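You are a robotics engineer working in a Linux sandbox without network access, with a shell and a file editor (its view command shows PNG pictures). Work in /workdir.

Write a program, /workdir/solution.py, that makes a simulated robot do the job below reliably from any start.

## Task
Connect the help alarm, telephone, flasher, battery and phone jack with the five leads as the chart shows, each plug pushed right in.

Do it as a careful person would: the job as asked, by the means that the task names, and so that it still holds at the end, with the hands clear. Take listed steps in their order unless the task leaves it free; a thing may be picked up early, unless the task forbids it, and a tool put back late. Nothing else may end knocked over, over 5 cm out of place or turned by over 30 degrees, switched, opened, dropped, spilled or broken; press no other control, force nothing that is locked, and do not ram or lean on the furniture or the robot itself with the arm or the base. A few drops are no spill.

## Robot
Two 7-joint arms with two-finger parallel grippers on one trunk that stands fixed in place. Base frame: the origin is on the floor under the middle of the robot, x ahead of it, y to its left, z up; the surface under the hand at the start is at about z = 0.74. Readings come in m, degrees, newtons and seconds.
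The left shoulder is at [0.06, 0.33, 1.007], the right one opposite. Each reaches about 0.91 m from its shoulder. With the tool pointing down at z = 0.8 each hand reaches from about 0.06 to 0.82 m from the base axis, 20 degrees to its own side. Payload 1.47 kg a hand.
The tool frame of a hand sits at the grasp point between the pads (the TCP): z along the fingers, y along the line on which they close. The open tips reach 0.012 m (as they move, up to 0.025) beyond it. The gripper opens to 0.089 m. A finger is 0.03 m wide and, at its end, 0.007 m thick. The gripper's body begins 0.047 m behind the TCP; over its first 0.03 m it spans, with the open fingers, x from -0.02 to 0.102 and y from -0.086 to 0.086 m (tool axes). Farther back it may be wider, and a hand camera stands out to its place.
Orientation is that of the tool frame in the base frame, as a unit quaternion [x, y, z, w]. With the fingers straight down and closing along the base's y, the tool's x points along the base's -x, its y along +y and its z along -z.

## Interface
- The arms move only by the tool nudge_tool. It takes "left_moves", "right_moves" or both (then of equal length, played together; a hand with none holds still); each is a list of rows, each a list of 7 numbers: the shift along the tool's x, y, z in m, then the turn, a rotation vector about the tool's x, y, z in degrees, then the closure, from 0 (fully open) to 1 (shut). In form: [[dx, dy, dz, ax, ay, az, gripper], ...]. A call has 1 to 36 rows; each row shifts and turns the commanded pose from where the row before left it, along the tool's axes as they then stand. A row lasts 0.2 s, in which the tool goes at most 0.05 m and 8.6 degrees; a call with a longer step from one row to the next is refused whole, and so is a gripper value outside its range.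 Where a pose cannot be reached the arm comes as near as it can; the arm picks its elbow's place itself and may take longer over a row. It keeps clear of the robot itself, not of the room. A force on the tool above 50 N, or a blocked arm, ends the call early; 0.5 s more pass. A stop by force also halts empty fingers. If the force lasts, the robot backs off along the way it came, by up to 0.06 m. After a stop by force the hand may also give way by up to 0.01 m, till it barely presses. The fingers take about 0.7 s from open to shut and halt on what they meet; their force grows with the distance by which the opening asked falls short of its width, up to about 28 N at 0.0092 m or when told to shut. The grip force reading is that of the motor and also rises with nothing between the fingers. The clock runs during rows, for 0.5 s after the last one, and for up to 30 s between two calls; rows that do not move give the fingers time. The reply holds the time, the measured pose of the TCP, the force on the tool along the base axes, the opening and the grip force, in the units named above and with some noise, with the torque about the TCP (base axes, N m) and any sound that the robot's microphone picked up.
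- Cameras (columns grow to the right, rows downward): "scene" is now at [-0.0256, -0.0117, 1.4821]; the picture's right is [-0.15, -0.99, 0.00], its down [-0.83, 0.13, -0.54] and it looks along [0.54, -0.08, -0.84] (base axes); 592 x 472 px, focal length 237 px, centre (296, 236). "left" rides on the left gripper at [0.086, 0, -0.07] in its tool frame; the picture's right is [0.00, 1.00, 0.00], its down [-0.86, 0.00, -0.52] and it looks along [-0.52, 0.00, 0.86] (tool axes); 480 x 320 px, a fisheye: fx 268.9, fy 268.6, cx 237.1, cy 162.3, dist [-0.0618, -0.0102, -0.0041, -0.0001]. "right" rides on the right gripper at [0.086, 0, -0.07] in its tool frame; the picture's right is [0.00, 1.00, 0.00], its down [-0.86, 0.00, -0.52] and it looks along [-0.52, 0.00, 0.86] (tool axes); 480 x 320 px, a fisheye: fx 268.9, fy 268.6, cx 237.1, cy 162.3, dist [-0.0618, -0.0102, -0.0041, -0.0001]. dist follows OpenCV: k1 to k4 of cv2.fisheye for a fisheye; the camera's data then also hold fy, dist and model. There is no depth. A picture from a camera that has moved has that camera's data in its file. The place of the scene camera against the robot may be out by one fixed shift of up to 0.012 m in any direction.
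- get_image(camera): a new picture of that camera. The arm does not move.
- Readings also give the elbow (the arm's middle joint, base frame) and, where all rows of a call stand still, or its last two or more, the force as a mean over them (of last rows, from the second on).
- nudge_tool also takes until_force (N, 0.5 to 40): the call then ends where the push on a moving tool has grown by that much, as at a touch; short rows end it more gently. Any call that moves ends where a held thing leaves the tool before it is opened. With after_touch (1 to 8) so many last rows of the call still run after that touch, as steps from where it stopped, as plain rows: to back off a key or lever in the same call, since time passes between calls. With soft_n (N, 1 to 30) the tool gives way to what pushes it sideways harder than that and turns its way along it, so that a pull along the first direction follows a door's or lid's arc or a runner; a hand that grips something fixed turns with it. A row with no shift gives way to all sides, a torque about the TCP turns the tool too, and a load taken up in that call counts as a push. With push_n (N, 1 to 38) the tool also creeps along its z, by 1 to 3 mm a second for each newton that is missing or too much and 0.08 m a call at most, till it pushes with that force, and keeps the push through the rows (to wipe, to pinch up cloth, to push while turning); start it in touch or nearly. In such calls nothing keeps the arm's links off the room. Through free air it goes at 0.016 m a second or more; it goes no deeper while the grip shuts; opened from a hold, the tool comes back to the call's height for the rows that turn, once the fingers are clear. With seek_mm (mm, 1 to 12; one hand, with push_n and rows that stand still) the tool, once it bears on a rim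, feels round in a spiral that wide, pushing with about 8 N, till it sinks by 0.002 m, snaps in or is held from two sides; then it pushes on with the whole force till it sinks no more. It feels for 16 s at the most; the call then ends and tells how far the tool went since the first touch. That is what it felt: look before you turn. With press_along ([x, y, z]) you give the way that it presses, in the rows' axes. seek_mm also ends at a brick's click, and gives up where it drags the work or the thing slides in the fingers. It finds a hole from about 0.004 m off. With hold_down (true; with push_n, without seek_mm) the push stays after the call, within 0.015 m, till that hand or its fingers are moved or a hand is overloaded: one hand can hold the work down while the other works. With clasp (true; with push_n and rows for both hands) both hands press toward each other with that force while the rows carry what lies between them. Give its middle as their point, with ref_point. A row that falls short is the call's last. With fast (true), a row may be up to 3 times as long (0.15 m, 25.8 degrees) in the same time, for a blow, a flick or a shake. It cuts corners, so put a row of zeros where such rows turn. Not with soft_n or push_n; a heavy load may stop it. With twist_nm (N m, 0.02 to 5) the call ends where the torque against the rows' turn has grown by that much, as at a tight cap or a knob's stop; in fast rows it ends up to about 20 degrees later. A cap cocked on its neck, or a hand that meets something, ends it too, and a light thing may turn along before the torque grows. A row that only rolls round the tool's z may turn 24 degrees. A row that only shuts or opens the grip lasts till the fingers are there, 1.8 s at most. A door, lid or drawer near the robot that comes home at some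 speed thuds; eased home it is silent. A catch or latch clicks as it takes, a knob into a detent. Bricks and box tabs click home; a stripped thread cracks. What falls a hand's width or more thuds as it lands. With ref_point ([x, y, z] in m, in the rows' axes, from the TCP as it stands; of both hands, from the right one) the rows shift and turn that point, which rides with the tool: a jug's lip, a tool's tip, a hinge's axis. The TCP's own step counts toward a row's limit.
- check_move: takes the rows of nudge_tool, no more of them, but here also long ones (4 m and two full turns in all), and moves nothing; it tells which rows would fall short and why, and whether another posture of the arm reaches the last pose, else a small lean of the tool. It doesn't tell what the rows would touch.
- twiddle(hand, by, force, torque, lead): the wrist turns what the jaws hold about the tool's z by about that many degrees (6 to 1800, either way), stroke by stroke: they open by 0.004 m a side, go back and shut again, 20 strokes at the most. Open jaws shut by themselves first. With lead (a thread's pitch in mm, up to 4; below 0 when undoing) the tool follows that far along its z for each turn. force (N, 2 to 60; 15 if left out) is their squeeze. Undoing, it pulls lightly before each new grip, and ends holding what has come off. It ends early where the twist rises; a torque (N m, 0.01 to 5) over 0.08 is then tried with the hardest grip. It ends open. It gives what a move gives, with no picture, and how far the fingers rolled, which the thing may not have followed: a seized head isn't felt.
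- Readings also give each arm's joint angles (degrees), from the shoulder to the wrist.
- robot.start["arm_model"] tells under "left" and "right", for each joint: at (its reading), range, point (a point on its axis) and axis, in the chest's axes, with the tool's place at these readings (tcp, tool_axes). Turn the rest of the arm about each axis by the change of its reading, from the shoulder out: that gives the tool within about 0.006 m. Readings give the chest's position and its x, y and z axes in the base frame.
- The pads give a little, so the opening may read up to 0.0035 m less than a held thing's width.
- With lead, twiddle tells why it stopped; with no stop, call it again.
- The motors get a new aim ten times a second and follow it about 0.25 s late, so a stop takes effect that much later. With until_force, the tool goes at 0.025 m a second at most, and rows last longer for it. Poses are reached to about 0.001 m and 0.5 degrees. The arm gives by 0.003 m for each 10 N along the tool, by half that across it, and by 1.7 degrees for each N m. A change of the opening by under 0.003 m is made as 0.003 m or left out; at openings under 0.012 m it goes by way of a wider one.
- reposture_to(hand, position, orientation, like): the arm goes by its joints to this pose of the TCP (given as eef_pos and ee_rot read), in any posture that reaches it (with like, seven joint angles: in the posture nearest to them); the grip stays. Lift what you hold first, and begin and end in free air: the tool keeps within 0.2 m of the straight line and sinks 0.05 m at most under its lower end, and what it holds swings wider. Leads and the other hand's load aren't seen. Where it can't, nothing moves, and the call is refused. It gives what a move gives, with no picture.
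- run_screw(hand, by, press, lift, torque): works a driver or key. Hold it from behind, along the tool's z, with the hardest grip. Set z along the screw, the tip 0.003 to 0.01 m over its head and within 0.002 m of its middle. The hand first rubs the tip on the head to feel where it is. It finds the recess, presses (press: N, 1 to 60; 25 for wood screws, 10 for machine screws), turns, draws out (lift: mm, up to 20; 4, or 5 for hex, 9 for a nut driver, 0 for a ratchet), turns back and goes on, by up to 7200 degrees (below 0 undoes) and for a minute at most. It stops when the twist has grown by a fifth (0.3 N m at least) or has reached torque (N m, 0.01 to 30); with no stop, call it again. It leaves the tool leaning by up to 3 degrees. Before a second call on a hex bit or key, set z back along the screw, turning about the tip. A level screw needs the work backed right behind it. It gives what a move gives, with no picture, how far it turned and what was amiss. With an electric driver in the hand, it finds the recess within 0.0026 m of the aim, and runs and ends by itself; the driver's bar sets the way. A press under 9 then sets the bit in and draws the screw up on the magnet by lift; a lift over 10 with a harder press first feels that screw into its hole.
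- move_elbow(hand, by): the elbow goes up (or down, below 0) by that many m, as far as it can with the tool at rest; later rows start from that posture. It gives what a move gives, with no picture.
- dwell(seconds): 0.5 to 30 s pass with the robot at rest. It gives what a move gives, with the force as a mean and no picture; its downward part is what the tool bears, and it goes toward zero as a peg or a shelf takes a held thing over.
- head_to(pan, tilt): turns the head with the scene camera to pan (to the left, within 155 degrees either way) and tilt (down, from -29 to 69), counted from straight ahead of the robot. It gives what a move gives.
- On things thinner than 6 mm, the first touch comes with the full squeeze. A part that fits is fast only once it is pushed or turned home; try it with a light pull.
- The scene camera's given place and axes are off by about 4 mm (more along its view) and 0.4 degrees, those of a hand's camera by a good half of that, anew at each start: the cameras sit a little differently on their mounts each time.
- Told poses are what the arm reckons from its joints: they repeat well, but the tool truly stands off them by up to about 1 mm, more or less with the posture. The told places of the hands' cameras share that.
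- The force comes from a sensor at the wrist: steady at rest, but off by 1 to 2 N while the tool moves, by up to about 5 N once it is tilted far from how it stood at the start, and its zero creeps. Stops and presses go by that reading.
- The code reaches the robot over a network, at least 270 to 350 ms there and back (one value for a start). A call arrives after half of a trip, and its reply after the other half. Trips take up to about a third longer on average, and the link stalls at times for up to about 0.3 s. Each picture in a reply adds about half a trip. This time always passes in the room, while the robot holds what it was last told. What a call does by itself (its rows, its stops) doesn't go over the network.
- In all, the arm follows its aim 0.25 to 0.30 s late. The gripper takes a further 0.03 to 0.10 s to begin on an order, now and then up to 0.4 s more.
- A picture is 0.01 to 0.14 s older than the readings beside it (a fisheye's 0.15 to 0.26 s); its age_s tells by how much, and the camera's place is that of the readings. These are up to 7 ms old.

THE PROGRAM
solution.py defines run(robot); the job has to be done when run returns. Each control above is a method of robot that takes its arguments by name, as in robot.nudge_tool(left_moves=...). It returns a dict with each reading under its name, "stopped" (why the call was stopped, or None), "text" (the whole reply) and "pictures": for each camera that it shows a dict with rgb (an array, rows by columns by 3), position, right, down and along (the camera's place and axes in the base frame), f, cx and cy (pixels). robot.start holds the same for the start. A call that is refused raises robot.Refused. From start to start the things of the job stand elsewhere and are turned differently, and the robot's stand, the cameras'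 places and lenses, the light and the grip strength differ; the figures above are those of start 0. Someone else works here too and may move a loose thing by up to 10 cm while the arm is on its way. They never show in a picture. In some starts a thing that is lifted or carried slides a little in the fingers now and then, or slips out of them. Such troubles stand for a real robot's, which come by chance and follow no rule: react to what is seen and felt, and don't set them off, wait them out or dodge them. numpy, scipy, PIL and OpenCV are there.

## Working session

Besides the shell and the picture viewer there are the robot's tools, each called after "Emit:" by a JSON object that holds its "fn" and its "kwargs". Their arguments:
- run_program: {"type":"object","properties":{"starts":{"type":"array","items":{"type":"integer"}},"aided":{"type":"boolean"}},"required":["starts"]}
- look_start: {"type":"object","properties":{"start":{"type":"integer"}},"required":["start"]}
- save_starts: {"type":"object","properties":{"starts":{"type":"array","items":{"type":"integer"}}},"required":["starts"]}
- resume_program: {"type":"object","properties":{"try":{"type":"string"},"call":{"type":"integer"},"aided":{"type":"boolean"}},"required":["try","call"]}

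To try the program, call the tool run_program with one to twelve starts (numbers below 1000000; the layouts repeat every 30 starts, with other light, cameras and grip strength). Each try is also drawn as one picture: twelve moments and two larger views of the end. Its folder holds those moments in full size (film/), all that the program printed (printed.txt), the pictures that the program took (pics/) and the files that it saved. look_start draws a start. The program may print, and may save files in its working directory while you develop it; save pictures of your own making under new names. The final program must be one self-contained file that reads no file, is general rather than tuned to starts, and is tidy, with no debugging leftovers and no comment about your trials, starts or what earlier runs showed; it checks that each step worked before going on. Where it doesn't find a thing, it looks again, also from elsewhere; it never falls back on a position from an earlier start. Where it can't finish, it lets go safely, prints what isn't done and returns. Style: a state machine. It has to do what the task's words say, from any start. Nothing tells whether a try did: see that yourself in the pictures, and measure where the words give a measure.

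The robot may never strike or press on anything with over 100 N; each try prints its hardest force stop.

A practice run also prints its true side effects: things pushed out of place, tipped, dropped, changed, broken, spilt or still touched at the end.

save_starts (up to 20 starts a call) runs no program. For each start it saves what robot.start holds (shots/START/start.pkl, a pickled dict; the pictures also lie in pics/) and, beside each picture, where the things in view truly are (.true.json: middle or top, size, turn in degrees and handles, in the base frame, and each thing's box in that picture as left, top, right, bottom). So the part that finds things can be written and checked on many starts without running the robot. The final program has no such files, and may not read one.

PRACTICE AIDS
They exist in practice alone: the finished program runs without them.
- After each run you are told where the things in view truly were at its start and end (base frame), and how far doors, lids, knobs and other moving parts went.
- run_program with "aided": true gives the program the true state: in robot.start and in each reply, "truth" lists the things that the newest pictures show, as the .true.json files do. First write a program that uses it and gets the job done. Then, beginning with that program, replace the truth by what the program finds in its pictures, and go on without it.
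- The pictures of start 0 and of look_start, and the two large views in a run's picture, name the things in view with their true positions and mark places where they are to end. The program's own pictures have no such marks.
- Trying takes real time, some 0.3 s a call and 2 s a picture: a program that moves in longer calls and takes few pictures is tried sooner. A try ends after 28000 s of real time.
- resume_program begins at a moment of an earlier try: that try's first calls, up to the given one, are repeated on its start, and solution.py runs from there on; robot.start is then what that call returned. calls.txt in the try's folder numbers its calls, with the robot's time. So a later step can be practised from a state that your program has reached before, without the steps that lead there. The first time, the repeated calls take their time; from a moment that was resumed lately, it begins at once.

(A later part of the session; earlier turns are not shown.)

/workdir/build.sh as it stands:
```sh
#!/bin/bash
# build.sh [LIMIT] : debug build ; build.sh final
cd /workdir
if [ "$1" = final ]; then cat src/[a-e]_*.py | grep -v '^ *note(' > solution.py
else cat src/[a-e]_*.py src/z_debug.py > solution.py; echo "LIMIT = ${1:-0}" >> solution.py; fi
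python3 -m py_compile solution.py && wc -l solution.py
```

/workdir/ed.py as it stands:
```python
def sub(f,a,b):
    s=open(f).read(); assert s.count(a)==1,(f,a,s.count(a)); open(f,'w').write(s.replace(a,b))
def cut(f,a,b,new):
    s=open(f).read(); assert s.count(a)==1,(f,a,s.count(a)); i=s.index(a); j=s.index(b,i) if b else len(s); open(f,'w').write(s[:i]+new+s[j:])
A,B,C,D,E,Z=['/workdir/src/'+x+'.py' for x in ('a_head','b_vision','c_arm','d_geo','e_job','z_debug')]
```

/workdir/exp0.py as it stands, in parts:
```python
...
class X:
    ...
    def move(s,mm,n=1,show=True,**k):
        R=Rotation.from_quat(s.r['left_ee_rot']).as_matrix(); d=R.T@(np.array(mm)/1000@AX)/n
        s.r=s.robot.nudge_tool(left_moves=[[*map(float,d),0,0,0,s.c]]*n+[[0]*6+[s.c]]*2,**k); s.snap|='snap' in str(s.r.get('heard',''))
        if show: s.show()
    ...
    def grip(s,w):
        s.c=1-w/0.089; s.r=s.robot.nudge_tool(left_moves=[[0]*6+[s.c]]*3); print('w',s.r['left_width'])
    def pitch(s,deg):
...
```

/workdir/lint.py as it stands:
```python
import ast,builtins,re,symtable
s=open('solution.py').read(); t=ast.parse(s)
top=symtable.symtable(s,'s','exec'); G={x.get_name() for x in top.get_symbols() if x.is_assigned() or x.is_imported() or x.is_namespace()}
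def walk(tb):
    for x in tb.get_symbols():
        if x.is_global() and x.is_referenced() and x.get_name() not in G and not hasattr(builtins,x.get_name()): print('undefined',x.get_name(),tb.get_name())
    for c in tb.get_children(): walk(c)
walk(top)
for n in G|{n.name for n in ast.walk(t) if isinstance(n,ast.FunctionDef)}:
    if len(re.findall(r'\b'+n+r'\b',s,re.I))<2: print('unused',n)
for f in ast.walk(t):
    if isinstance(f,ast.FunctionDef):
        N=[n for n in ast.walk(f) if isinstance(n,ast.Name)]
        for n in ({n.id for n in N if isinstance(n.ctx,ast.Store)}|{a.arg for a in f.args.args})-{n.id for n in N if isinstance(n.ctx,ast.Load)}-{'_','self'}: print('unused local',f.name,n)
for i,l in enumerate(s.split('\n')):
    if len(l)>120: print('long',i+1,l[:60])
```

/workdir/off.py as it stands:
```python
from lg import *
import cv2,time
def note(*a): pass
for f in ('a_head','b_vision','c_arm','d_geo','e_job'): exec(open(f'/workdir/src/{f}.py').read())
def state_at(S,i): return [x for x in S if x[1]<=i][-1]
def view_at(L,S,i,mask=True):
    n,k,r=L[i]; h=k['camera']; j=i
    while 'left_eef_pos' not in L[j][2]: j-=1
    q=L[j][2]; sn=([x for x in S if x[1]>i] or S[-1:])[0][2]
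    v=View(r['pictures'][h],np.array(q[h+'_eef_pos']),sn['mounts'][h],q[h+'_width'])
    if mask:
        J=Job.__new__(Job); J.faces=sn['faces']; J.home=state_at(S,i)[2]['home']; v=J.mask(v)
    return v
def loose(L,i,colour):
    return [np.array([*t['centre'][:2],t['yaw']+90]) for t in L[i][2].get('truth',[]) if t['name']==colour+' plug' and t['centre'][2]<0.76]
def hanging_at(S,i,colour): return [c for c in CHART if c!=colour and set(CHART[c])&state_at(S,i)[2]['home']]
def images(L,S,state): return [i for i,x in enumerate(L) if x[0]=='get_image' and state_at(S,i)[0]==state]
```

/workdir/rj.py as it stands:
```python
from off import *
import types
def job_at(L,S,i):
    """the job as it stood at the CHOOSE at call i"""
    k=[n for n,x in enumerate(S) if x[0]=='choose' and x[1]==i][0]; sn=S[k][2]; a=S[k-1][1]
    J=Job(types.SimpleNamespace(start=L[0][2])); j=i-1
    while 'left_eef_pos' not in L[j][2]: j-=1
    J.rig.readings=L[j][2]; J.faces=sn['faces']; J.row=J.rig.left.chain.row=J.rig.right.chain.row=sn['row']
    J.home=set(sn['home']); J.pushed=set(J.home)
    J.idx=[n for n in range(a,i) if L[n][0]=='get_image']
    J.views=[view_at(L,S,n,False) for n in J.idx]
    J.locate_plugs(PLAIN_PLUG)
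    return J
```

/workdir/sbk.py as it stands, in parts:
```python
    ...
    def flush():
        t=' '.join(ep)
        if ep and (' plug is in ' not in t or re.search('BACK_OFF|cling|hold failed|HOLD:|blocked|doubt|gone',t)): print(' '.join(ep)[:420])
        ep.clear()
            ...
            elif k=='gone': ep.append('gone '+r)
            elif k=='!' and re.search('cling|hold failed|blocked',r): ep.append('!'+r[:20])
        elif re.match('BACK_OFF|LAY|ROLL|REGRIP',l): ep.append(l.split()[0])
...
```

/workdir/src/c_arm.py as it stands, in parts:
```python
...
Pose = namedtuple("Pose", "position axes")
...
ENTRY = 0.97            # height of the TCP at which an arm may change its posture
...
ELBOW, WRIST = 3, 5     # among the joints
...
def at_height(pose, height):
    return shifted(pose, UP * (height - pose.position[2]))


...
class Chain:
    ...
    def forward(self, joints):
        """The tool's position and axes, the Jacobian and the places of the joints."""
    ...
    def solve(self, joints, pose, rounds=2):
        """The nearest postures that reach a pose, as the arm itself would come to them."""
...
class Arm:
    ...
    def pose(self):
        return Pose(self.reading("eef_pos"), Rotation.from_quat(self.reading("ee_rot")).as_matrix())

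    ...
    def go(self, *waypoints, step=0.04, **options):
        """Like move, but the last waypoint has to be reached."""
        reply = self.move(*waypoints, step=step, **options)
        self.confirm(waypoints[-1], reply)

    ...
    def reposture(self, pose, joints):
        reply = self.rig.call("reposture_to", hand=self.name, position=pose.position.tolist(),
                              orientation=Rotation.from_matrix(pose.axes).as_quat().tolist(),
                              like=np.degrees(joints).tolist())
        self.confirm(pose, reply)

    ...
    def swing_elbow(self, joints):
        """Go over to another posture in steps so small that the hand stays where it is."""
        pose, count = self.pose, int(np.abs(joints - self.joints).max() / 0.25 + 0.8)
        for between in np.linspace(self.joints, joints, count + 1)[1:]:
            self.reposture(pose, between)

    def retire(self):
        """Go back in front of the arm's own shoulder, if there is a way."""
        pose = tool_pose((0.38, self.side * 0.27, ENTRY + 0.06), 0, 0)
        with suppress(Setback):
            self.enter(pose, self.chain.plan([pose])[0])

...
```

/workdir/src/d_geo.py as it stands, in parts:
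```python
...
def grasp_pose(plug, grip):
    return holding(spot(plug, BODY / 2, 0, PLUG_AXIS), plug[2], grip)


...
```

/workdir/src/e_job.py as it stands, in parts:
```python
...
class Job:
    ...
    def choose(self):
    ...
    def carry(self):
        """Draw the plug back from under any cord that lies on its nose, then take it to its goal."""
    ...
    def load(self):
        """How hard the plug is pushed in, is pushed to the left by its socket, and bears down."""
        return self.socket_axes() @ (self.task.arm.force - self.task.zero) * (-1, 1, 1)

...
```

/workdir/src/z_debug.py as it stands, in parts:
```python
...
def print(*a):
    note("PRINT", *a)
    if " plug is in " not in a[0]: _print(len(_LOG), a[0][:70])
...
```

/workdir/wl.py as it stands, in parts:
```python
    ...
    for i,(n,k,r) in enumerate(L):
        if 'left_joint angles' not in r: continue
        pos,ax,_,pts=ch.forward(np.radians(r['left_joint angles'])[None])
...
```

```bash
cd /workdir && sed -i "s/re.search('BACK_OFF|cling/re.search('swing|BACK_OFF|cling/; s/re.search('cling|hold failed|blocked',r)/re.search('swing|cling|hold failed|blocked',r)/" sbk.py && cat > dry.py <<'EOF'
from rj import *
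for st,c in ((120,302),(140,475),(143,434),(151,455)):
    L,S=load(28,st); J=job_at(L,S,c); J.choose(); t=J.task; arm=t.arm; R=dict(J.rig.readings); J.rig.readings=R; R['stopped']=None
    def put(p,q):
        q=arm.chain.solve(q[None],p,4)[0]
        R['left_eef_pos']=p.position; R['left_ee_rot']=Rotation.from_matrix(p.axes).as_quat(); R['left_joint angles']=np.degrees(q)
    class F:
        Refused=KeyError
        def nudge_tool(s,left_moves,**k):
            for r in left_moves:
                p=arm.pose; put(Pose(p.position+p.axes@r[:3],p.axes@Rotation.from_rotvec(r[3:6],degrees=True).as_matrix()),arm.joints)
            print(' nudge',arm.pose.position.round(3),np.degrees(arm.joints).round()); return R
        def reposture_to(s,hand,position,orientation,like):
            a=arm.joints; put(arm.pose,np.radians(like)); mid=arm.chain.forward(((a+arm.joints)/2)[None])
            print(' rep',np.degrees(arm.joints).round(),'dev mm',(1000*(mid[0][0]-arm.pose.position)).round(1),mid[3][ELBOW].round(2)); return R
    J.rig.robot=F(); g=grasp_pose(t.hold,t.grip); put(at_height(g,ENTRY),t.joints); print(st,t.colour,t.rest,len(t.swings)); arm.go(g); t.landing=t.grip; R['left_width']=0.015
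    print(J.carry())
EOF
python3 dry.py
```

```text
120 grey None 2
 nudge [0.457 0.168 0.768] [ -23.   18.   43.  140.  -38.   26. -112.]
 nudge [0.436 0.162 0.773] [ -24.   14.   46.  144.  -35.   25. -112.]
 nudge [0.468 0.222 0.819] [ -38.    4.   53.  143.  -14.   28. -141.]
 rep [ -49.    6.   64.  143.  -18.   29. -138.] dev mm [-0.3  0.1 -0.6] [[0.13 0.34 1.3 ]]
 rep [ -58.    9.   72.  143.  -25.   30. -133.] dev mm [-0.5  0.  -1. ] [[0.13 0.35 1.29]]
 nudge [0.479 0.276 0.819] [ -67.   10.   74.  143.  -24.   29. -145.]
 nudge [0.491 0.33  0.797] [ -65.   16.   62.  141.  -33.   27. -149.]
State.ALIGN
140 grey None 2
 nudge [0.462 0.176 0.768] [  57.   15.  -33.  142.   13.   20. -160.]
 nudge [0.44  0.173 0.773] [  62.   11.  -36.  146.    8.   19. -155.]
 nudge [0.464 0.238 0.819] [  62.    2.  -48.  146.   -3.   27. -158.]
 rep [  75.    2.  -61.  146.   -1.   27. -159.] dev mm [-0.1 -0.  -0.2] [[0.11 0.31 1.3 ]]
 rep [  90.    4.  -75.  146.    3.   27. -162.] dev mm [-0.5  0.1 -1. ] [[0.11 0.3  1.3 ]]
 rep [ 114.   -6. -102.  145.  -17.   28. -147.] dev mm [ 2.8 -1.   7.8] [[0.11 0.32 1.3 ]]
 rep [ 110.   -9.  -99.  145.  -23.   29. -143.] dev mm [-0.3 -0.1 -0.4] [[0.13 0.35 1.3 ]]
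 nudge [0.465 0.301 0.819] [  92.  -10.  -90.  147.  -23.   28. -152.]
 nudge [0.466 0.363 0.797] [ 101.  -12. -109.  147.  -28.   25. -158.]
State.ALIGN
143 grey None 2
 nudge [0.411 0.118 0.768] [-25.  22.  56. 138. -44.  38. -50.]
 nudge [0.401 0.098 0.773] [-23.  22.  58. 137. -43.  39. -48.]
 nudge [0.439 0.19  0.819] [-61.   9.  83. 144. -28.  35. -96.]
 rep [ -51.    3.   72.  144.  -17.   33. -103.] dev mm [-1.3  0.1 -2. ] [[0.13 0.34 1.3 ]]
 rep [ -36.    2.   58.  144.  -15.   32. -105.] dev mm [-0.3  0.2 -0.6] [[0.12 0.32 1.3 ]]
 nudge [0.467 0.262 0.819] [ -44.    2.   54.  146.  -10.   28. -144.]
 rep [ -58.    3.   68.  145.  -12.   28. -142.] dev mm [-0.2  0.1 -0.5] [[0.12 0.33 1.3 ]]
 rep [ -73.    9.   82.  145.  -25.   30. -132.] dev mm [-1.8 -0.1 -3.1] [[0.12 0.35 1.3 ]]
 rep [ -76.   18.   84.  143.  -39.   35. -122.] dev mm [-1.3 -0.8 -0.9] [[0.13 0.39 1.29]]
 nudge [0.495 0.334 0.797] [ -77.   30.   73.  139.  -51.   36. -149.]
State.ALIGN
151 grey None 2
 nudge [0.45  0.186 0.767] [  57.   15.  -34.  141.   16.   26. -155.]
 nudge [0.429 0.18  0.772] [  61.   11.  -36.  145.   12.   25. -150.]
 nudge [0.451 0.251 0.819] [  59.    1.  -47.  145.   -0.   33. -155.]
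 rep [  71.    1.  -59.  145.    0.   33. -156.] dev mm [-0.1 -0.  -0.1] [[0.11 0.31 1.3 ]]
 rep [  86.    2.  -74.  145.    2.   33. -157.] dev mm [-0.2  0.  -0.5] [[0.11 0.31 1.3 ]]
 rep [ 108.   -5.  -97.  144.  -11.   34. -147.] dev mm [ 2.  -0.4  5.2] [[0.11 0.33 1.3 ]]
 rep [ 105.  -12.  -94.  144.  -22.   35. -139.] dev mm [-0.7 -0.2 -0.6] [[0.12 0.36 1.3 ]]
 nudge [0.451 0.316 0.819] [  90.  -14.  -89.  145.  -26.   36. -149.]
 nudge [0.452 0.381 0.796] [  94.  -17. -104.  145.  -31.   33. -157.]
State.ALIGN
```

```bash
cd /workdir && cat > p36.py <<'EOF'
from ed import *
cut(C,"        pose, count = self.pose, int(","    def retire(",'''        pose = self.pose
        for _ in range(8):
            way = joints - self.joints
            if np.abs(way).max() < 0.06:
                break
            self.reposture(pose, self.joints + way * min(1, 0.25 / np.abs(way).max()))

''')
EOF
python3 p36.py; python3 dry.py | sed -n 9,22p; ./build.sh final; python3 lint.py; ./build.sh 0; cp -r src bak/src_029
```

```text
State.ALIGN
140 grey None 2
 nudge [0.462 0.176 0.768] [  57.   15.  -33.  142.   13.   20. -160.]
 nudge [0.44  0.173 0.773] [  62.   11.  -36.  146.    8.   19. -155.]
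 nudge [0.464 0.238 0.819] [  62.    2.  -48.  146.   -3.   27. -158.]
 rep [  77.    2.  -63.  146.   -1.   27. -159.] dev mm [-0.2  0.  -0.3] [[0.11 0.31 1.3 ]]
 rep [  92.    5.  -77.  146.    5.   27. -163.] dev mm [-0.6  0.1 -1.2] [[0.11 0.3  1.3 ]]
 rep [ 115.   -6. -102.  145.  -17.   28. -147.] dev mm [ 2.7 -1.   7.7] [[0.11 0.32 1.3 ]]
 rep [ 110.   -9.  -99.  145.  -23.   29. -143.] dev mm [-0.3 -0.1 -0.5] [[0.13 0.35 1.3 ]]
 nudge [0.465 0.301 0.819] [  92.  -10.  -90.  147.  -23.   28. -152.]
 nudge [0.466 0.363 0.797] [ 101.  -12. -109.  147.  -28.   25. -158.]
State.ALIGN
143 grey None 2
 nudge [0.411 0.118 0.768] [-25.  22.  56. 138. -44.  38. -50.]
1932 solution.py
2015 solution.py
```

Emit:
{"fn": "run_program", "kwargs": {"starts": [135,136,137,138,141,142,144,145,149,150,170,188]}}

```text
start 135: the program ran to its end; ended at 1037 s after 475 calls; force stops 0; side effects: none; picture: runs/029_start135/film.png
truly, at the start (base frame, m): grey lead middle [0.331, 0.093, 0.743]; grey plug middle [0.451, 0.135, 0.746], turned -94.0 degrees; grey plug middle [0.456, 0.037, 0.746], turned -99.0 degrees; blue lead middle [0.295, 0.198, 0.741]; blue plug middle [0.402, 0.287, 0.746], turned -70.0 degrees; blue plug middle [0.419, 0.192, 0.747], turned -66.0 degrees; yellow lead middle [0.339, -0.402, 0.743]; yellow plug middle [0.436, -0.312, 0.746], turned -69.0 degrees; yellow plug middle [0.472, -0.405, 0.746], turned -69.0 degrees; red lead middle [0.37, 0.023, 0.744]; red plug middle [0.485, 0.087, 0.746], turned -84.0 degrees; red plug middle [0.496, -0.013, 0.746], turned -84.0 degrees; black lead middle [0.377, -0.184, 0.743]; black plug middle [0.506, -0.16, 0.746], turned -102.0 degrees; black plug middle [0.485, -0.258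, 0.746], turned -102.0 degrees; big button telephone middle [0.656, 0.175, 0.795], turned -89.0 degrees
truly, at the end (base frame, m): grey lead middle [0.466, 0.176, 0.759]; grey plug middle [0.579, 0.322, 0.776], turned -92.0 degrees; grey plug middle [0.554, 0.046, 0.776], turned -93.0 degrees; blue lead middle [0.452, 0.12, 0.758]; blue plug middle [0.569, 0.174, 0.776], turned -90.0 degrees; blue plug middle [0.551, -0.005, 0.776], turned -94.0 degrees; yellow lead middle [0.456, -0.213, 0.76]; yellow plug middle [0.549, -0.058, 0.776], turned -92.0 degrees; yellow plug middle [0.554, -0.369, 0.776], turned -93.0 degrees; red lead middle [0.436, -0.159, 0.755]; red plug middle [0.543, -0.109, 0.776], turned -93.0 degrees; red plug middle [0.565, -0.201, 0.776], turned -90.0 degrees; black lead middle [0.442, -0.332, 0.756]; black plug middle [0.565, -0.258, 0.776], turned -90.0 degrees; black plug middle [0.55, -0.425, 0.776], turned -93.0 degrees; big button telephone middle [0.656, 0.175, 0.795], turned -89.0 degrees
home 10 calls 476 real 2786

start 136: the program ran to its end; ended at 1293 s after 543 calls; force stops 0; side effects: none; picture: runs/029_start136/film.png
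truly, at the start (base frame, m): grey lead middle [0.34, 0.101, 0.743]; grey plug middle [0.466, 0.13, 0.746], turned -95.0 degrees; grey plug middle [0.458, 0.038, 0.746], turned -101.0 degrees; blue lead middle [0.37, 0.282, 0.743]; blue plug middle [0.499, 0.308, 0.746], turned -101.0 degrees; blue plug middle [0.481, 0.21, 0.746], turned -101.0 degrees; yellow lead middle [0.408, -0.369, 0.743]; yellow plug middle [0.539, -0.394, 0.746], turned -123.0 degrees; yellow plug middle [0.484, -0.478, 0.746], turned -123.0 degrees; red lead middle [0.394, -0.027, 0.743]; red plug middle [0.523, 0.0, 0.746], turned -101.0 degrees; red plug middle [0.503, -0.098, 0.746], turned -101.0 degrees; black lead middle [0.345, -0.208, 0.743]; black plug middle [0.471, -0.174, 0.746], turned -98.0 degrees; black plug middle [0.458, -0.273, 0.746], turned -98.0 degrees; big button telephone middle [0.655, 0.181, 0.795], turned -81.0 degrees
truly, at the end (base frame, m): grey lead middle [0.469, 0.173, 0.756]; grey plug middle [0.583, 0.31, 0.776], turned -90.0 degrees; grey plug middle [0.559, 0.031, 0.776], turned -90.0 degrees; blue lead middle [0.448, 0.069, 0.757]; blue plug middle [0.569, 0.168, 0.776], turned -81.0 degrees; blue plug middle [0.559, -0.021, 0.776], turned -90.0 degrees; yellow lead middle [0.479, -0.232, 0.771]; yellow plug middle [0.588, -0.382, 0.776], turned -90.0 degrees; yellow plug middle [0.56, -0.074, 0.776], turned 94.0 degrees; red lead middle [0.447, -0.186, 0.756]; red plug middle [0.557, -0.125, 0.776], turned -90.0 degrees; red plug middle [0.574, -0.224, 0.776], turned -90.0 degrees; black lead middle [0.463, -0.362, 0.755]; black plug middle [0.574, -0.28, 0.776], turned -90.0 degrees; black plug middle [0.586, -0.438, 0.776], turned -90.0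 degrees; big button telephone middle [0.655, 0.181, 0.795], turned -81.0 degrees
304 HOVER: the yellow plug is out of reach
home 10 calls 544 real 3146

start 137: the program ran to its end; ended at 1150 s after 492 calls; force stops 0; side effects: none; picture: runs/029_start137/film.png
truly, at the start (base frame, m): grey lead middle [0.457, 0.235, 0.744]; grey plug middle [0.597, 0.28, 0.746], turned -89.0 degrees; grey plug middle [0.561, 0.173, 0.746], turned -92.0 degrees; blue lead middle [0.395, 0.234, 0.743]; blue plug middle [0.505, 0.304, 0.746], turned -80.0 degrees; blue plug middle [0.524, 0.209, 0.746], turned -84.0 degrees; yellow lead middle [0.431, -0.199, 0.738]; yellow plug middle [0.558, -0.158, 0.746], turned -91.0 degrees; yellow plug middle [0.55, -0.256, 0.746], turned -92.0 degrees; red lead middle [0.488, -0.006, 0.743]; red plug middle [0.583, 0.084, 0.746], turned -69.0 degrees; red plug middle [0.619, -0.009, 0.746], turned -69.0 degrees; black lead middle [0.493, -0.177, 0.744]; black plug middle [0.58, -0.087, 0.746], turned -74.0 degrees; black plug middle [0.628, -0.176, 0.746], turned -64.0 degrees; help alarm unit middle [0.725, 0.101, 0.785], turned -78.0 degrees
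truly, at the end (base frame, m): grey lead middle [0.516, 0.281, 0.756]; grey plug middle [0.6, 0.436, 0.776], turned -79.0 degrees; grey plug middle [0.633, 0.161, 0.776], turned -79.0 degrees; blue lead middle [0.521, 0.188, 0.757]; blue plug middle [0.628, 0.3, 0.776], turned -81.0 degrees; blue plug middle [0.644, 0.111, 0.776], turned -79.0 degrees; yellow lead middle [0.61, -0.114, 0.761]; yellow plug middle [0.656, 0.059, 0.776], turned -77.0 degrees; yellow plug middle [0.748, -0.24, 0.776], turned -78.0 degrees; red lead middle [0.575, -0.071, 0.755]; red plug middle [0.665, 0.008, 0.776], turned -78.0 degrees; red plug middle [0.71, -0.078, 0.776], turned -76.0 degrees; black lead middle [0.626, -0.238, 0.756]; black plug middle [0.724, -0.133, 0.776], turned -76.0 degrees; black plug middle [0.758, -0.295, 0.776], turned -78.0 degrees; big button telephone middle [0.714, 0.314, 0.795], turned -81.0 degrees
home 10 calls 493 real 2888

start 138: the program ran to its end; ended at 949 s after 409 calls; force stops 0; side effects: none; picture: runs/029_start138/film.png
truly, at the start (base frame, m): grey lead middle [0.363, 0.215, 0.744]; grey plug middle [0.495, 0.229, 0.746], turned -106.0 degrees; grey plug middle [0.467, 0.133, 0.746], turned -106.0 degrees; blue lead middle [0.42, 0.416, 0.743]; blue plug middle [0.552, 0.414, 0.746], turned -113.0 degrees; blue plug middle [0.513, 0.322, 0.746], turned -113.0 degrees; yellow lead middle [0.291, -0.211, 0.742]; yellow plug middle [0.424, -0.21, 0.746], turned -111.0 degrees; yellow plug middle [0.388, -0.302, 0.746], turned -111.0 degrees; red lead middle [0.42, 0.153, 0.743]; red plug middle [0.546, 0.118, 0.746], turned -128.0 degrees; red plug middle [0.484, 0.04, 0.746], turned -128.0 degrees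; black lead middle [0.315, -0.029, 0.742]; black plug middle [0.416, 0.055, 0.746], turned -73.0 degrees; black plug middle [0.445, -0.041, 0.746], turned -73.0 degrees; backup power pack middle [0.671, -0.134, 0.784], turned -98.0 degrees
truly, at the end (base frame, m): grey lead middle [0.499, 0.305, 0.759]; grey plug middle [0.619, 0.43, 0.776], turned -96.0 degrees; grey plug middle [0.588, 0.158, 0.776], turned -98.0 degrees; blue lead middle [0.477, 0.224, 0.756]; blue plug middle [0.601, 0.302, 0.776], turned -99.0 degrees; blue plug middle [0.581, 0.106, 0.776], turned -98.0 degrees; yellow lead middle [0.47, -0.095, 0.761]; yellow plug middle [0.574, 0.055, 0.776], turned -97.0 degrees; yellow plug middle [0.553, -0.259, 0.776], turned -96.0 degrees; red lead middle [0.455, -0.044, 0.755]; red plug middle [0.565, 0.003, 0.776], turned -98.0 degrees; red plug middle [0.582, -0.094, 0.776], turned -97.0 degrees; black lead middle [0.445, -0.213, 0.756]; black plug middle [0.575, -0.149, 0.776], turned -97.0 degrees; black plug middle [0.546, -0.315, 0.776], turned -96.0 degrees; big button telephone middle [0.686, 0.287, 0.795], turned -100.0 degrees
home 10 calls 410 real 2500

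start 141: the program ran to its end; ended at 1231 s after 528 calls; force stops 0; side effects: none; picture: runs/029_start141/film.png
truly, at the start (base frame, m): grey lead middle [0.533, 0.181, 0.743]; grey plug middle [0.66, 0.22, 0.746], turned -95.0 degrees; grey plug middle [0.651, 0.12, 0.746], turned -95.0 degrees; blue lead middle [0.543, 0.371, 0.743]; blue plug middle [0.675, 0.366, 0.746], turned -114.0 degrees; blue plug middle [0.634, 0.275, 0.746], turned -114.0 degrees; yellow lead middle [0.375, -0.207, 0.743]; yellow plug middle [0.495, -0.264, 0.746], turned -137.0 degrees; yellow plug middle [0.421, -0.331, 0.746], turned -137.0 degrees; red lead middle [0.478, -0.012, 0.743]; red plug middle [0.576, 0.074, 0.746], turned -71.0 degrees; red plug middle [0.609, -0.02, 0.746], turned -71.0 degrees; black lead middle [0.482, -0.172, 0.743]; black plug middle [0.598, -0.174, 0.746], turned -100.0 degrees; black plug middle [0.581, -0.272, 0.746], turned -100.0 degrees
truly, at the end (base frame, m): grey lead middle [0.622, 0.243, 0.758]; grey plug middle [0.753, 0.36, 0.776], turned -104.0 degrees; grey plug middle [0.689, 0.084, 0.776], turned -102.0 degrees; blue lead middle [0.596, 0.157, 0.756]; blue plug middle [0.735, 0.213, 0.776], turned -103.0 degrees; blue plug middle [0.679, 0.033, 0.776], turned -103.0 degrees; yellow lead middle [0.553, -0.17, 0.763]; yellow plug middle [0.669, -0.018, 0.776], turned -101.0 degrees; yellow plug middle [0.605, -0.316, 0.776], turned -103.0 degrees; red lead middle [0.529, -0.095, 0.756]; red plug middle [0.656, -0.069, 0.776], turned -102.0 degrees; red plug middle [0.636, -0.164, 0.776], turned -98.0 degrees; black lead middle [0.508, -0.241, 0.757]; black plug middle [0.628, -0.219, 0.776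], turned -98.0 degrees; black plug middle [0.591, -0.371, 0.777], turned -103.0 degrees; backup power pack middle [0.724, -0.205, 0.784], turned -98.0 degrees
317 CARRY: the right hand did not get where it was sent (stopped in row 5 
341 LAND: something lies beside the black plug
356 LAND: something lies beside the black plug
373 LAND: something lies beside the black plug
home 10 calls 529 real 3293

start 142: the program ran to its end; ended at 956 s after 438 calls; force stops 0; side effects: none; picture: runs/029_start142/film.png
truly, at the start (base frame, m): grey lead middle [0.334, 0.244, 0.743]; grey plug middle [0.466, 0.235, 0.746], turned -116.0 degrees; grey plug middle [0.422, 0.145, 0.746], turned -116.0 degrees; blue lead middle [0.41, 0.419, 0.743]; blue plug middle [0.539, 0.448, 0.746], turned -99.0 degrees; blue plug middle [0.523, 0.35, 0.746], turned -99.0 degrees; yellow lead middle [0.343, -0.275, 0.743]; yellow plug middle [0.464, -0.22, 0.746], turned -88.0 degrees; yellow plug middle [0.468, -0.32, 0.746], turned -88.0 degrees; red lead middle [0.338, 0.014, 0.743]; red plug middle [0.444, 0.091, 0.746], turned -76.0 degrees; red plug middle [0.468, -0.006, 0.746], turned -76.0 degrees; black lead middle [0.37, -0.117, 0.743]; black plug middle [0.482, -0.05, 0.746], turned -82.0 degrees; black plug middle [0.497, -0.148, 0.746], turned -82.0 degrees; big button telephone middle [0.649, 0.258, 0.795], turned -93.0 degrees
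truly, at the end (base frame, m): grey lead middle [0.47, 0.263, 0.756]; grey plug middle [0.57, 0.407, 0.776], turned -92.0 degrees; grey plug middle [0.57, 0.121, 0.776], turned -88.0 degrees; blue lead middle [0.454, 0.166, 0.756]; blue plug middle [0.565, 0.263, 0.776], turned -93.0 degrees; blue plug middle [0.573, 0.069, 0.776], turned -87.0 degrees; yellow lead middle [0.457, -0.128, 0.762]; yellow plug middle [0.577, 0.017, 0.776], turned -86.0 degrees; yellow plug middle [0.534, -0.284, 0.776], turned -93.0 degrees; red lead middle [0.441, -0.072, 0.755]; red plug middle [0.578, -0.035, 0.776], turned -87.0 degrees; red plug middle [0.54, -0.124, 0.776], turned -93.0 degrees; black lead middle [0.417, -0.249, 0.756]; black plug middle [0.537, -0.18, 0.776], turned -93.0 degrees; black plug middle [0.529, -0.34, 0.776], turned -93.0 degrees; big button telephone middle [0.652, 0.258, 0.795], turned -94.0 degrees
367 HOVER: reposture_to was refused: it found no way there; nothing moved
home 10 calls 439 real 2502

start 144: the program ran to its end; ended at 1124 s after 473 calls; force stops 0; side effects: none; picture: runs/029_start144/film.png
truly, at the start (base frame, m): grey lead middle [0.358, 0.031, 0.743]; grey plug middle [0.485, 0.071, 0.746], turned -95.0 degrees; grey plug middle [0.475, -0.029, 0.746], turned -91.0 degrees; blue lead middle [0.355, 0.232, 0.743]; blue plug middle [0.485, 0.209, 0.746], turned -122.0 degrees; blue plug middle [0.432, 0.125, 0.746], turned -122.0 degrees; yellow lead middle [0.331, -0.301, 0.742]; yellow plug middle [0.463, -0.315, 0.746], turned -118.0 degrees; yellow plug middle [0.416, -0.403, 0.746], turned -118.0 degrees; red lead middle [0.368, -0.074, 0.743]; red plug middle [0.466, 0.012, 0.746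], turned -69.0 degrees; red plug middle [0.498, -0.081, 0.746], turned -72.0 degrees; black lead middle [0.345, -0.133, 0.745]; black plug middle [0.47, -0.143, 0.747], turned -117.0 degrees; black plug middle [0.436, -0.232, 0.746], turned -120.0 degrees; big button telephone middle [0.689, 0.185, 0.795], turned -91.0 degrees
truly, at the end (base frame, m): grey lead middle [0.476, 0.185, 0.757]; grey plug middle [0.578, 0.34, 0.776], turned -89.0 degrees; grey plug middle [0.57, 0.051, 0.776], turned -93.0 degrees; blue lead middle [0.479, 0.131, 0.756]; blue plug middle [0.602, 0.186, 0.776], turned -91.0 degrees; blue plug middle [0.567, 0.0, 0.776], turned -94.0 degrees; yellow lead middle [0.479, -0.206, 0.761]; yellow plug middle [0.565, -0.053, 0.776], turned -93.0 degrees; yellow plug middle [0.589, -0.352, 0.776], turned -90.0 degrees; red lead middle [0.458, -0.161, 0.755]; red plug middle [0.56, -0.105, 0.775], turned -93.0 degrees; red plug middle [0.591, -0.198, 0.776], turned -93.0 degrees; black lead middle [0.471, -0.324, 0.756]; black plug middle [0.587, -0.254, 0.776], turned -93.0 degrees; black plug middle [0.587, -0.408, 0.776], turned -90.0 degrees; backup power pack middle [0.682, -0.231, 0.784], turned -93.0 degrees
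home 10 calls 474 real 2787

start 145: the program ran to its end; ended at 1295 s after 528 calls; force stops 0; side effects: none; picture: runs/029_start145/film.png
truly, at the start (base frame, m): grey lead middle [0.368, 0.122, 0.745]; grey plug middle [0.485, 0.179, 0.746], turned -88.0 degrees; grey plug middle [0.496, 0.076, 0.746], turned -91.0 degrees; blue lead middle [0.314, 0.23, 0.737]; blue plug middle [0.439, 0.265, 0.746], turned -96.0 degrees; blue plug middle [0.431, 0.167, 0.746], turned -94.0 degrees; yellow lead middle [0.335, -0.427, 0.743]; yellow plug middle [0.442, -0.347, 0.746], turned -76.0 degrees; yellow plug middle [0.467, -0.444, 0.746], turned -76.0 degrees; red lead middle [0.413, 0.094, 0.743]; red plug middle [0.549, 0.103, 0.746], turned -108.0 degrees; red plug middle [0.506, 0.011, 0.746], turned -101.0 degrees; black lead middle [0.374, -0.186, 0.743]; black plug middle [0.505, -0.184, 0.746], turned -112.0 degrees; black plug middle [0.468, -0.277, 0.746], turned -112.0 degrees; backup power pack middle [0.635, -0.245, 0.784], turned -97.0 degrees
truly, at the end (base frame, m): grey lead middle [0.55, 0.151, 0.77]; grey plug middle [0.65, 0.317, 0.776], turned -100.0 degrees; grey plug middle [0.592, 0.04, 0.776], turned -101.0 degrees; blue lead middle [0.485, 0.111, 0.756]; blue plug middle [0.612, 0.173, 0.776], turned -106.0 degrees; blue plug middle [0.582, -0.01, 0.776], turned -102.0 degrees; yellow lead middle [0.45, -0.209, 0.77]; yellow plug middle [0.509, -0.361, 0.776], turned 78.0 degrees; yellow plug middle [0.571, -0.061, 0.776], turned -102.0 degrees; red lead middle [0.491, -0.075, 0.764]; red plug middle [0.559, -0.111, 0.776], turned -103.0 degrees; red plug middle [0.546, -0.206, 0.776], turned -98.0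 degrees; black lead middle [0.417, -0.289, 0.76]; black plug middle [0.539, -0.261, 0.776], turned -98.0 degrees; black plug middle [0.496, -0.415, 0.776], turned -103.0 degrees; big button telephone middle [0.696, 0.15, 0.795], turned -106.0 degrees
175 PICK: the black plug is not between the fingers
192 PICK: the black plug is not between the fingers
215 CARRY: the right hand did not get where it was sent (stopped in row 6 
236 LAND: something lies beside the black plug
home 10 calls 529 real 3452

start 149: the program ran to its end; ended at 963 s after 430 calls; force stops 0; side effects: none; picture: runs/029_start149/film.png
truly, at the start (base frame, m): grey lead middle [0.329, 0.282, 0.744]; grey plug middle [0.461, 0.3, 0.746], turned -104.0 degrees; grey plug middle [0.434, 0.202, 0.746], turned -105.0 degrees; blue lead middle [0.252, 0.268, 0.742]; blue plug middle [0.344, 0.366, 0.746], turned -68.0 degrees; blue plug middle [0.382, 0.273, 0.746], turned -66.0 degrees; yellow lead middle [0.284, -0.193, 0.742]; yellow plug middle [0.402, -0.164, 0.747], turned -103.0 degrees; yellow plug middle [0.41, -0.254, 0.746], turned -97.0 degrees; red lead middle [0.352, 0.085, 0.743]; red plug middle [0.469, 0.142, 0.746], turned -86.0 degrees; red plug middle [0.475, 0.042, 0.746], turned -87.0 degrees; black lead middle [0.303, -0.095, 0.742]; black plug middle [0.392, 0.001, 0.746], turned -65.0 degrees; black plug middle [0.432, -0.087, 0.746], turned -66.0 degrees; big button telephone middle [0.617, 0.358, 0.795], turned -69.0 degrees
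truly, at the end (base frame, m): grey lead middle [0.431, 0.309, 0.759]; grey plug middle [0.502, 0.481, 0.776], turned -83.0 degrees; grey plug middle [0.541, 0.196, 0.776], turned -82.0 degrees; blue lead middle [0.428, 0.241, 0.758]; blue plug middle [0.536, 0.327, 0.776], turned -69.0 degrees; blue plug middle [0.547, 0.145, 0.776], turned -84.0 degrees; yellow lead middle [0.468, -0.068, 0.76]; yellow plug middle [0.555, 0.092, 0.776], turned -82.0 degrees; yellow plug middle [0.578, -0.206, 0.776], turned -84.0 degrees; red lead middle [0.445, -0.017, 0.755]; red plug middle [0.559, 0.041, 0.776], turned -83.0 degrees; red plug middle [0.565, -0.052, 0.776], turned -80.0 degrees; black lead middle [0.462, -0.195, 0.757]; black plug middle [0.575, -0.108, 0.776], turned -79.0 degrees; black plug middle [0.582, -0.262, 0.776], turned -84.0 degrees; big button telephone middle [0.617, 0.358, 0.795], turned -69.0 degrees
home 10 calls 431 real 2588

start 150: the program ran to its end; ended at 1028 s after 476 calls; force stops 0; side effects: none; picture: runs/029_start150/film.png
truly, at the start (base frame, m): grey lead middle [0.36, 0.093, 0.744]; grey plug middle [0.466, 0.172, 0.746], turned -75.0 degrees; grey plug middle [0.491, 0.075, 0.746], turned -75.0 degrees; blue lead middle [0.322, 0.147, 0.743]; blue plug middle [0.436, 0.214, 0.746], turned -82.0 degrees; blue plug middle [0.45, 0.115, 0.746], turned -82.0 degrees; yellow lead middle [0.4, -0.333, 0.743]; yellow plug middle [0.532, -0.319, 0.746], turned -106.0 degrees; yellow plug middle [0.504, -0.415, 0.746], turned -106.0 degrees; red lead middle [0.404, -0.056, 0.743]; red plug middle [0.508, 0.024, 0.746], turned -76.0 degrees; red plug middle [0.532, -0.074, 0.746], turned -72.0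 degrees; black lead middle [0.379, -0.169, 0.744]; black plug middle [0.438, -0.053, 0.746], turned -52.0 degrees; black plug middle [0.506, -0.131, 0.746], turned -51.0 degrees; big button telephone middle [0.634, 0.197, 0.795], turned -78.0 degrees
truly, at the end (base frame, m): grey lead middle [0.446, 0.18, 0.759]; grey plug middle [0.534, 0.336, 0.776], turned -83.0 degrees; grey plug middle [0.556, 0.046, 0.776], turned -83.0 degrees; blue lead middle [0.443, 0.091, 0.753]; blue plug middle [0.549, 0.179, 0.776], turned -78.0 degrees; blue plug middle [0.563, -0.005, 0.776], turned -84.0 degrees; yellow lead middle [0.489, -0.218, 0.761]; yellow plug middle [0.57, -0.057, 0.776], turned -82.0 degrees; yellow plug middle [0.608, -0.351, 0.776], turned -84.0 degrees; red lead middle [0.461, -0.169, 0.755]; red plug middle [0.574, -0.109, 0.776], turned -83.0 degrees; red plug middle [0.583, -0.191, 0.776], turned -83.0 degrees; black lead middle [0.484, -0.336, 0.756]; black plug middle [0.589, -0.246, 0.776], turned -84.0 degrees; black plug middle [0.611, -0.407, 0.776], turned -84.0 degrees; big button telephone middle [0.634, 0.197, 0.795], turned -78.0 degrees
406 PICK: the grey plug does not lie right in the fingers
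home 10 calls 477 real 2939

start 170: the program ran to its end; ended at 1113 s after 501 calls; force stops 0; side effects: none; picture: runs/029_start170/film.png
truly, at the start (base frame, m): grey lead middle [0.355, 0.119, 0.743]; grey plug middle [0.475, 0.177, 0.746], turned -87.0 degrees; grey plug middle [0.481, 0.076, 0.746], turned -88.0 degrees; blue lead middle [0.266, 0.195, 0.743]; blue plug middle [0.39, 0.259, 0.746], turned -83.0 degrees; blue plug middle [0.386, 0.147, 0.747], turned -85.0 degrees; yellow lead middle [0.357, -0.266, 0.743]; yellow plug middle [0.49, -0.274, 0.746], turned -114.0 degrees; yellow plug middle [0.448, -0.364, 0.746], turned -113.0 degrees; red lead middle [0.362, -0.06, 0.743]; red plug middle [0.457, 0.03, 0.746], turned -69.0 degrees; red plug middle [0.492, -0.064, 0.746], turned -69.0 degrees; black lead middle [0.333, -0.23, 0.744]; black plug middle [0.405, -0.131, 0.746], turned -57.0 degrees; black plug middle [0.464, -0.2, 0.747], turned -65.0 degrees; big button telephone middle [0.613, 0.234, 0.795], turned -84.0 degrees
truly, at the end (base frame, m): grey lead middle [0.42, 0.212, 0.759]; grey plug middle [0.511, 0.368, 0.776], turned -84.0 degrees; grey plug middle [0.527, 0.08, 0.776], turned -77.0 degrees; blue lead middle [0.418, 0.118, 0.756]; blue plug middle [0.527, 0.224, 0.776], turned -84.0 degrees; blue plug middle [0.538, 0.03, 0.776], turned -78.0 degrees; yellow lead middle [0.469, -0.183, 0.759]; yellow plug middle [0.551, -0.021, 0.776], turned -76.0 degrees; yellow plug middle [0.587, -0.319, 0.776], turned -84.0 degrees; red lead middle [0.445, -0.141, 0.756]; red plug middle [0.56, -0.072, 0.776], turned -77.0 degrees; red plug middle [0.565, -0.169, 0.776], turned -82.0 degrees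; black lead middle [0.466, -0.318, 0.757]; black plug middle [0.572, -0.225, 0.776], turned -82.0 degrees; black plug middle [0.591, -0.375, 0.776], turned -83.0 degrees; big button telephone middle [0.613, 0.234, 0.795], turned -84.0 degrees
128 PICK: the fingers do not hold the black plug alone (0.0000 m)
home 10 calls 502 real 2855

start 188: the program ran to its end; ended at 2433 s after 1079 calls; force stops 0; side effects: none; picture: runs/029_start188/film.png
truly, at the start (base frame, m): grey lead middle [0.365, 0.136, 0.743]; grey plug middle [0.473, 0.212, 0.746], turned -77.0 degrees; grey plug middle [0.496, 0.115, 0.746], turned -77.0 degrees; blue lead middle [0.291, 0.328, 0.743]; blue plug middle [0.422, 0.344, 0.746], turned -105.0 degrees; blue plug middle [0.396, 0.247, 0.746], turned -105.0 degrees; yellow lead middle [0.44, -0.256, 0.743]; yellow plug middle [0.572, -0.243, 0.746], turned -106.0 degrees; yellow plug middle [0.544, -0.339, 0.746], turned -106.0 degrees; red lead middle [0.425, -0.022, 0.743]; red plug middle [0.532, 0.052, 0.746], turned -78.0 degrees; red plug middle [0.553, -0.045, 0.746], turned -78.0 degrees; black lead middle [0.372, -0.178, 0.744]; black plug middle [0.481, -0.105, 0.746], turned -79.0 degrees; black plug middle [0.5, -0.204, 0.747], turned -80.0 degrees; help alarm unit middle [0.658, 0.06, 0.785], turned -79.0 degrees
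truly, at the end (base frame, m): grey lead middle [0.438, 0.238, 0.757]; grey plug middle [0.513, 0.391, 0.776], turned -79.0 degrees; grey plug middle [0.568, 0.122, 0.776], turned -80.0 degrees; blue lead middle [0.454, 0.14, 0.756]; blue plug middle [0.559, 0.252, 0.776], turned -79.0 degrees; blue plug middle [0.578, 0.071, 0.776], turned -79.0 degrees; yellow lead middle [0.517, -0.152, 0.762]; yellow plug middle [0.589, 0.02, 0.776], turned -78.0 degrees; yellow plug middle [0.633, -0.29, 0.776], turned -81.0 degrees; red lead middle [0.482, -0.098, 0.757]; red plug middle [0.597, -0.031, 0.776], turned -79.0 degrees; red plug middle [0.603, -0.133, 0.776], turned -80.0 degrees; black lead middle [0.476, -0.298, 0.75]; black plug middle [0.479, -0.125, 0.747], turned -23.0 degrees; black plug middle [0.64, -0.346, 0.776], turned -80.0 degrees; backup power pack middle [0.7, -0.145, 0.784], turned -80.0 degrees
238 HOVER: the black plug is no longer where it was seen
424 LAND: something lies beside the blue plug
527 PICK: the fingers do not hold the black plug alone (0.0000 m)
559 PICK: the fingers do not hold the black plug alone (0.0000 m)
592 PICK: the fingers do not hold the black plug alone (0.0000 m)
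624 PICK: the fingers do not hold the black plug alone (0.0000 m)
662 HOVER: the black plug is no longer where it was seen
699 PICK: the fingers do not hold the black plug alone (0.0000 m)
731 PICK: the fingers do not hold the black plug alone (0.0000 m)
772 PICK: the fingers do not hold the black plug alone (0.0000 m)
804 PICK: the fingers do not hold the black plug alone (0.0000 m)
835 PICK: the fingers do not hold the black plug alone (0.0000 m)
881 HOVER: the black plug is no longer where it was seen
911 PICK: the fingers do not hold the black plug alone (0.0000 m)
943 PICK: the fingers do not hold the black plug alone (0.0000 m)
981 HOVER: the black plug is no longer where it was seen
1012 PICK: the fingers do not hold the black plug alone (0.0000 m)
1042 PICK: the fingers do not hold the black plug alone (0.0000 m)
1070 PICK: the black plug is not between the fingers
1080 not done: the black lead is not in 5 V of the battery
home 9 calls 1080 real 4680
```

```bash
cd /workdir; python3 sbk.py 29 188 | cut -c1-330; python3 nt.py 29 188 0 240 | grep -E "HOVER|order|hover" | cut -c1-250
```

```text
===== 188
121 yellow/hel r (0.584 -0.233 1)>(0.557 -0.150 11) [0 0 0 0 0 0 0 0 0 0 0 4 0] L0/0.3 G12.8 LAY
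234 black/bat r (0.475 -0.133 70)> *238 HOVER: the black plug is no longer
355 grey/pho l (0.469 0.210 13)> [0 0 0 0 0 0 0 0 0 0 0 0 0] L0/-0.3 G14.8 !swing [-53.   9.  55 !swing [-47.  12.  49 !nudge_tool stopped i *397 the grey plug is in LINE of the ph
413 blue/tel l (0.425 0.330 73)> [246 209 269 169 129 97 278 130 205 271 149 193 101] 417 blue/tel l (0.427 0.333 73)>(0.492 0.259 11) H[[00:24,25:12,36:81,20:91,48:97,60:165,88:220,72:236]] L0/9.1 *424 LAND: something lies beside the bl
512 black/bat r (0.312 -0.222 84)> [507 476 560 479 485 492 616 608 771 665 470 365 602] 518 black/bat l (0.309 -0.223 99)>(0.551 -0.179 10) H[[00:33,20:32,25:38,36:674,48:802,60:816,72:816,88:816]] L0/0.4 G0.0 *527 PICK: the fingers do not hold the 
545 black/bat r (0.313 -0.225 84)> 551 black/bat r (0.311 -0.232 98)>(0.554 -0.199 37) H[[20:32,25:48,00:34,36:786,48:816,60:816,72:816,88:816]] L20/0.8 G0.0 *559 PICK: the fingers do not hold the 
577 black/bat r (0.312 -0.224 84)> 583 black/bat l (0.311 -0.233 99)>(0.553 -0.198 -5) H[[25:38,00:33,20:32,36:701,48:812,60:816,72:816,88:816]] L-25/0.1 G0.0 *592 PICK: the fingers do not hold the 
610 black/bat r (0.312 -0.223 84)> [505 476 557 480 487 494 614 621 808 662 487 441 599] 616 black/bat r (0.311 -0.230 100)>(0.475 -0.273 9) H[[00:42,20:32,25:44,36:760,48:816,60:816,72:816,88:816]] L0/-0.1 G0.0 *624 PICK: the fingers do not hold the 
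658 black/bat r (0.475 -0.129 96)> *662 HOVER: the black plug is no longer
687 black/bat r (0.312 -0.216 84)> 691 black/bat r (0.307 -0.219 94)>(0.510 -0.306 9) H[[20:80,25:105,00:78,36:585]] L20/-0.3 G0.0 *699 PICK: the fingers do not hold the 
717 black/bat r (0.312 -0.227 84)> 723 black/bat r (0.311 -0.235 100)>(0.479 -0.294 10) H[[25:38,00:33,20:33,36:665,48:800,60:816,72:816,88:816]] L-25/-0.1 G0.0 *731 PICK: the fingers do not hold the 
757 black/bat r (0.314 -0.224 84)> [578 506 680 500 506 516 793 599 693 896 431 209 939] 761 black/bat l (0.309 -0.227 88)>(0.551 -0.179 37) H[[00:33,20:32,25:49,36:669,48:788,60:816,72:816,88:821]] L0/-0.1 G0.0 *772 PICK: the fingers do not hold the 
790 black/bat r (0.312 -0.223 84)> [511 476 566 482 494 508 631 634 804 690 492 406 655] 796 black/bat r (0.311 -0.232 98)>(0.475 -0.274 38) H[[20:32,25:47,00:34,36:778,48:816,60:816,72:816,88:816]] L20/-0.3 G0.0 *804 PICK: the fingers do not hold the 
822 black/bat r (0.313 -0.223 84)> 826 black/bat l (0.308 -0.226 91)>(0.550 -0.180 38) H[[00:89,20:80,25:131]] L0/0.8 G0.0 *835 PICK: the fingers do not hold the 
877 black/bat r (0.473 -0.132 96)> *881 HOVER: the black plug is no longer
897 black/bat r (0.312 -0.223 84)> [508 476 561 479 491 505 617 630 810 667 492 437 605] 903 black/bat r (0.311 -0.233 99)>(0.493 -0.290 37) H[[25:42,20:32,00:33,36:710,48:798,60:816,72:816,88:816]] L-25/0.1 G0.0 *911 PICK: the fingers do not hold the 
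929 black/bat r (0.313 -0.223 84)> [497 476 529 479 488 511 564 670 902 594 552 456 434] 935 black/bat r (0.310 -0.223 106)>(0.513 -0.327 9) H[[20:31,25:41,00:33,36:492,48:577,60:705,72:797,88:816]] L20/-0.1 G0.0 *943 PICK: the fingers do not hold the 
977 black/bat r (0.312 -0.224 -71)> *981 HOVER: the black plug is no longer
998 black/bat r (0.313 -0.224 84)> 1004 black/bat r (0.310 -0.224 99)>(0.461 -0.276 38) H[[25:38,00:33,20:33,36:681,48:811,60:816,72:816,88:816]] L-25/-0.3 G0.0 *1012 PICK: the fingers do not hold the 
1030 black/bat r (0.313 -0.222 84)> [497 476 529 483 498 525 565 703 944 600 591 475 446] L-27/0.1 G0.0 *1042 PICK: the fingers do not hold the 
1060 black/bat r (0.313 -0.222 84)> [501 477 541 479 485 495 583 631 831 620 501 455 526] L7/0.2 *1070 PICK: the black plug is not betwee
*1080 not done: the black lead is not in
  9 order [[grey hel 3.10] [yellow fla 3.15] [red bat 4.02] [black fla 4.49] [red hel 5.10] [grey pho 5.98] [yellow hel 6.04] [black bat 6.11] [blue tel 6.25] [blue hel 6.35]]
HOVER call 9 t 8 real 21 grey [help alarm LINE] left [ 0.4928  0.113  11.5   ] None [7 0.0000 0.0010 0.0310] -0.35 0 [  27.   -2.    3.  121.   -5.   57. -137.]
  13 hover [0.0022 0.001  1.7   ]
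  54 order [[yellow fla 3.39] [red bat 4.23] [black fla 4.72] [grey pho 5.26] [blue hel 5.40] [red hel 5.48] [yellow hel 5.97] [black bat 6.38] [blue tel 6.43]]
HOVER call 54 t 104 real 241 yellow [flasher BELL] right [  0.5423  -0.3367 -17.3   ] None [7 0.0000 0.0010 0.0310] -0.56 0 [ -85.   45.  103.  119.  -50.   74. -127.]
  58 hover [ 0.0022 -0.0014 -2.    ]
  86 order [[black fla 2.56] [red bat 3.46] [grey pho 4.36] [blue hel 4.59] [red hel 4.63] [yellow hel 5.02] [blue tel 5.68] [black bat 5.84]]
HOVER call 86 t 176 real 417 black [flasher POWER] right [ 0.5024 -0.2052  7.2   ] None [7 0.0000 0.0010 0.0310] -0.12 0 [ -65.   67.  112.  122.  -65.   91. -125.]
  90 hover [0.0008 0.0019 5.    ]
  121 order [[black bat 2.76] [yellow hel 3.78] [red bat 4.04] [grey pho 4.53] [red hel 4.71] [blue hel 4.78] [blue tel 5.74]]
HOVER call 121 t 259 real 625 yellow [help alarm BELL] right [ 0.5838 -0.2327  1.1   ] [ 0.5572 -0.1502 11.4   ] [7 0.0000 0.0010 0.0310] -0.34 0 [ -62.   29.   85.  110.  -35.   64. -146.]
  125 hover [ 0.0014  0.0022 -1.1   ]
  142 order [[yellow hel 2.77] [black bat 2.92] [red hel 4.56] [grey pho 4.68] [blue hel 4.93] [blue tel 5.96] [red bat 6.46]]
HOVER call 142 t 317 real 757 yellow [help alarm BELL] right [ 0.5646 -0.15   17.6   ] None [7 0.0000 0.0010 0.0310] -0.0537 0 [ -53.   37.   89.  109.  -43.   69. -149.]
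  147 hover [-0.0057 -0.0003  3.4   ]
  194 order [[red bat 2.00] [grey pho 3.56] [red hel 4.00] [blue hel 4.04] [blue tel 5.01]]
HOVER call 194 t 433 real 1052 red [battery 12 V] right [ 0.5553 -0.0457 13.7   ] None [7 0.0000 0.0010 0.0310] -0.18 0 [ -23.   24.   63.  101.  -28.   63. -145.]
  198 hover [ 0.0003  0.0005 -2.2   ]
  234 order [[black bat 2.00] [red hel 3.00] [grey pho 3.62] [blue hel 4.04] [blue tel 5.02]]
HOVER call 234 t 528 real 1298 black [battery 5 V] right [ 0.4749 -0.1327 69.5   ] None [13 0.0000 0.0010 0.0310] 0.68 0 [ 75. -16. -51. 130.  -4.  51. 136.]
  238 hover share 0.17 0.63
  238 PRINT HOVER: the black plug is no longer where it was seen
```

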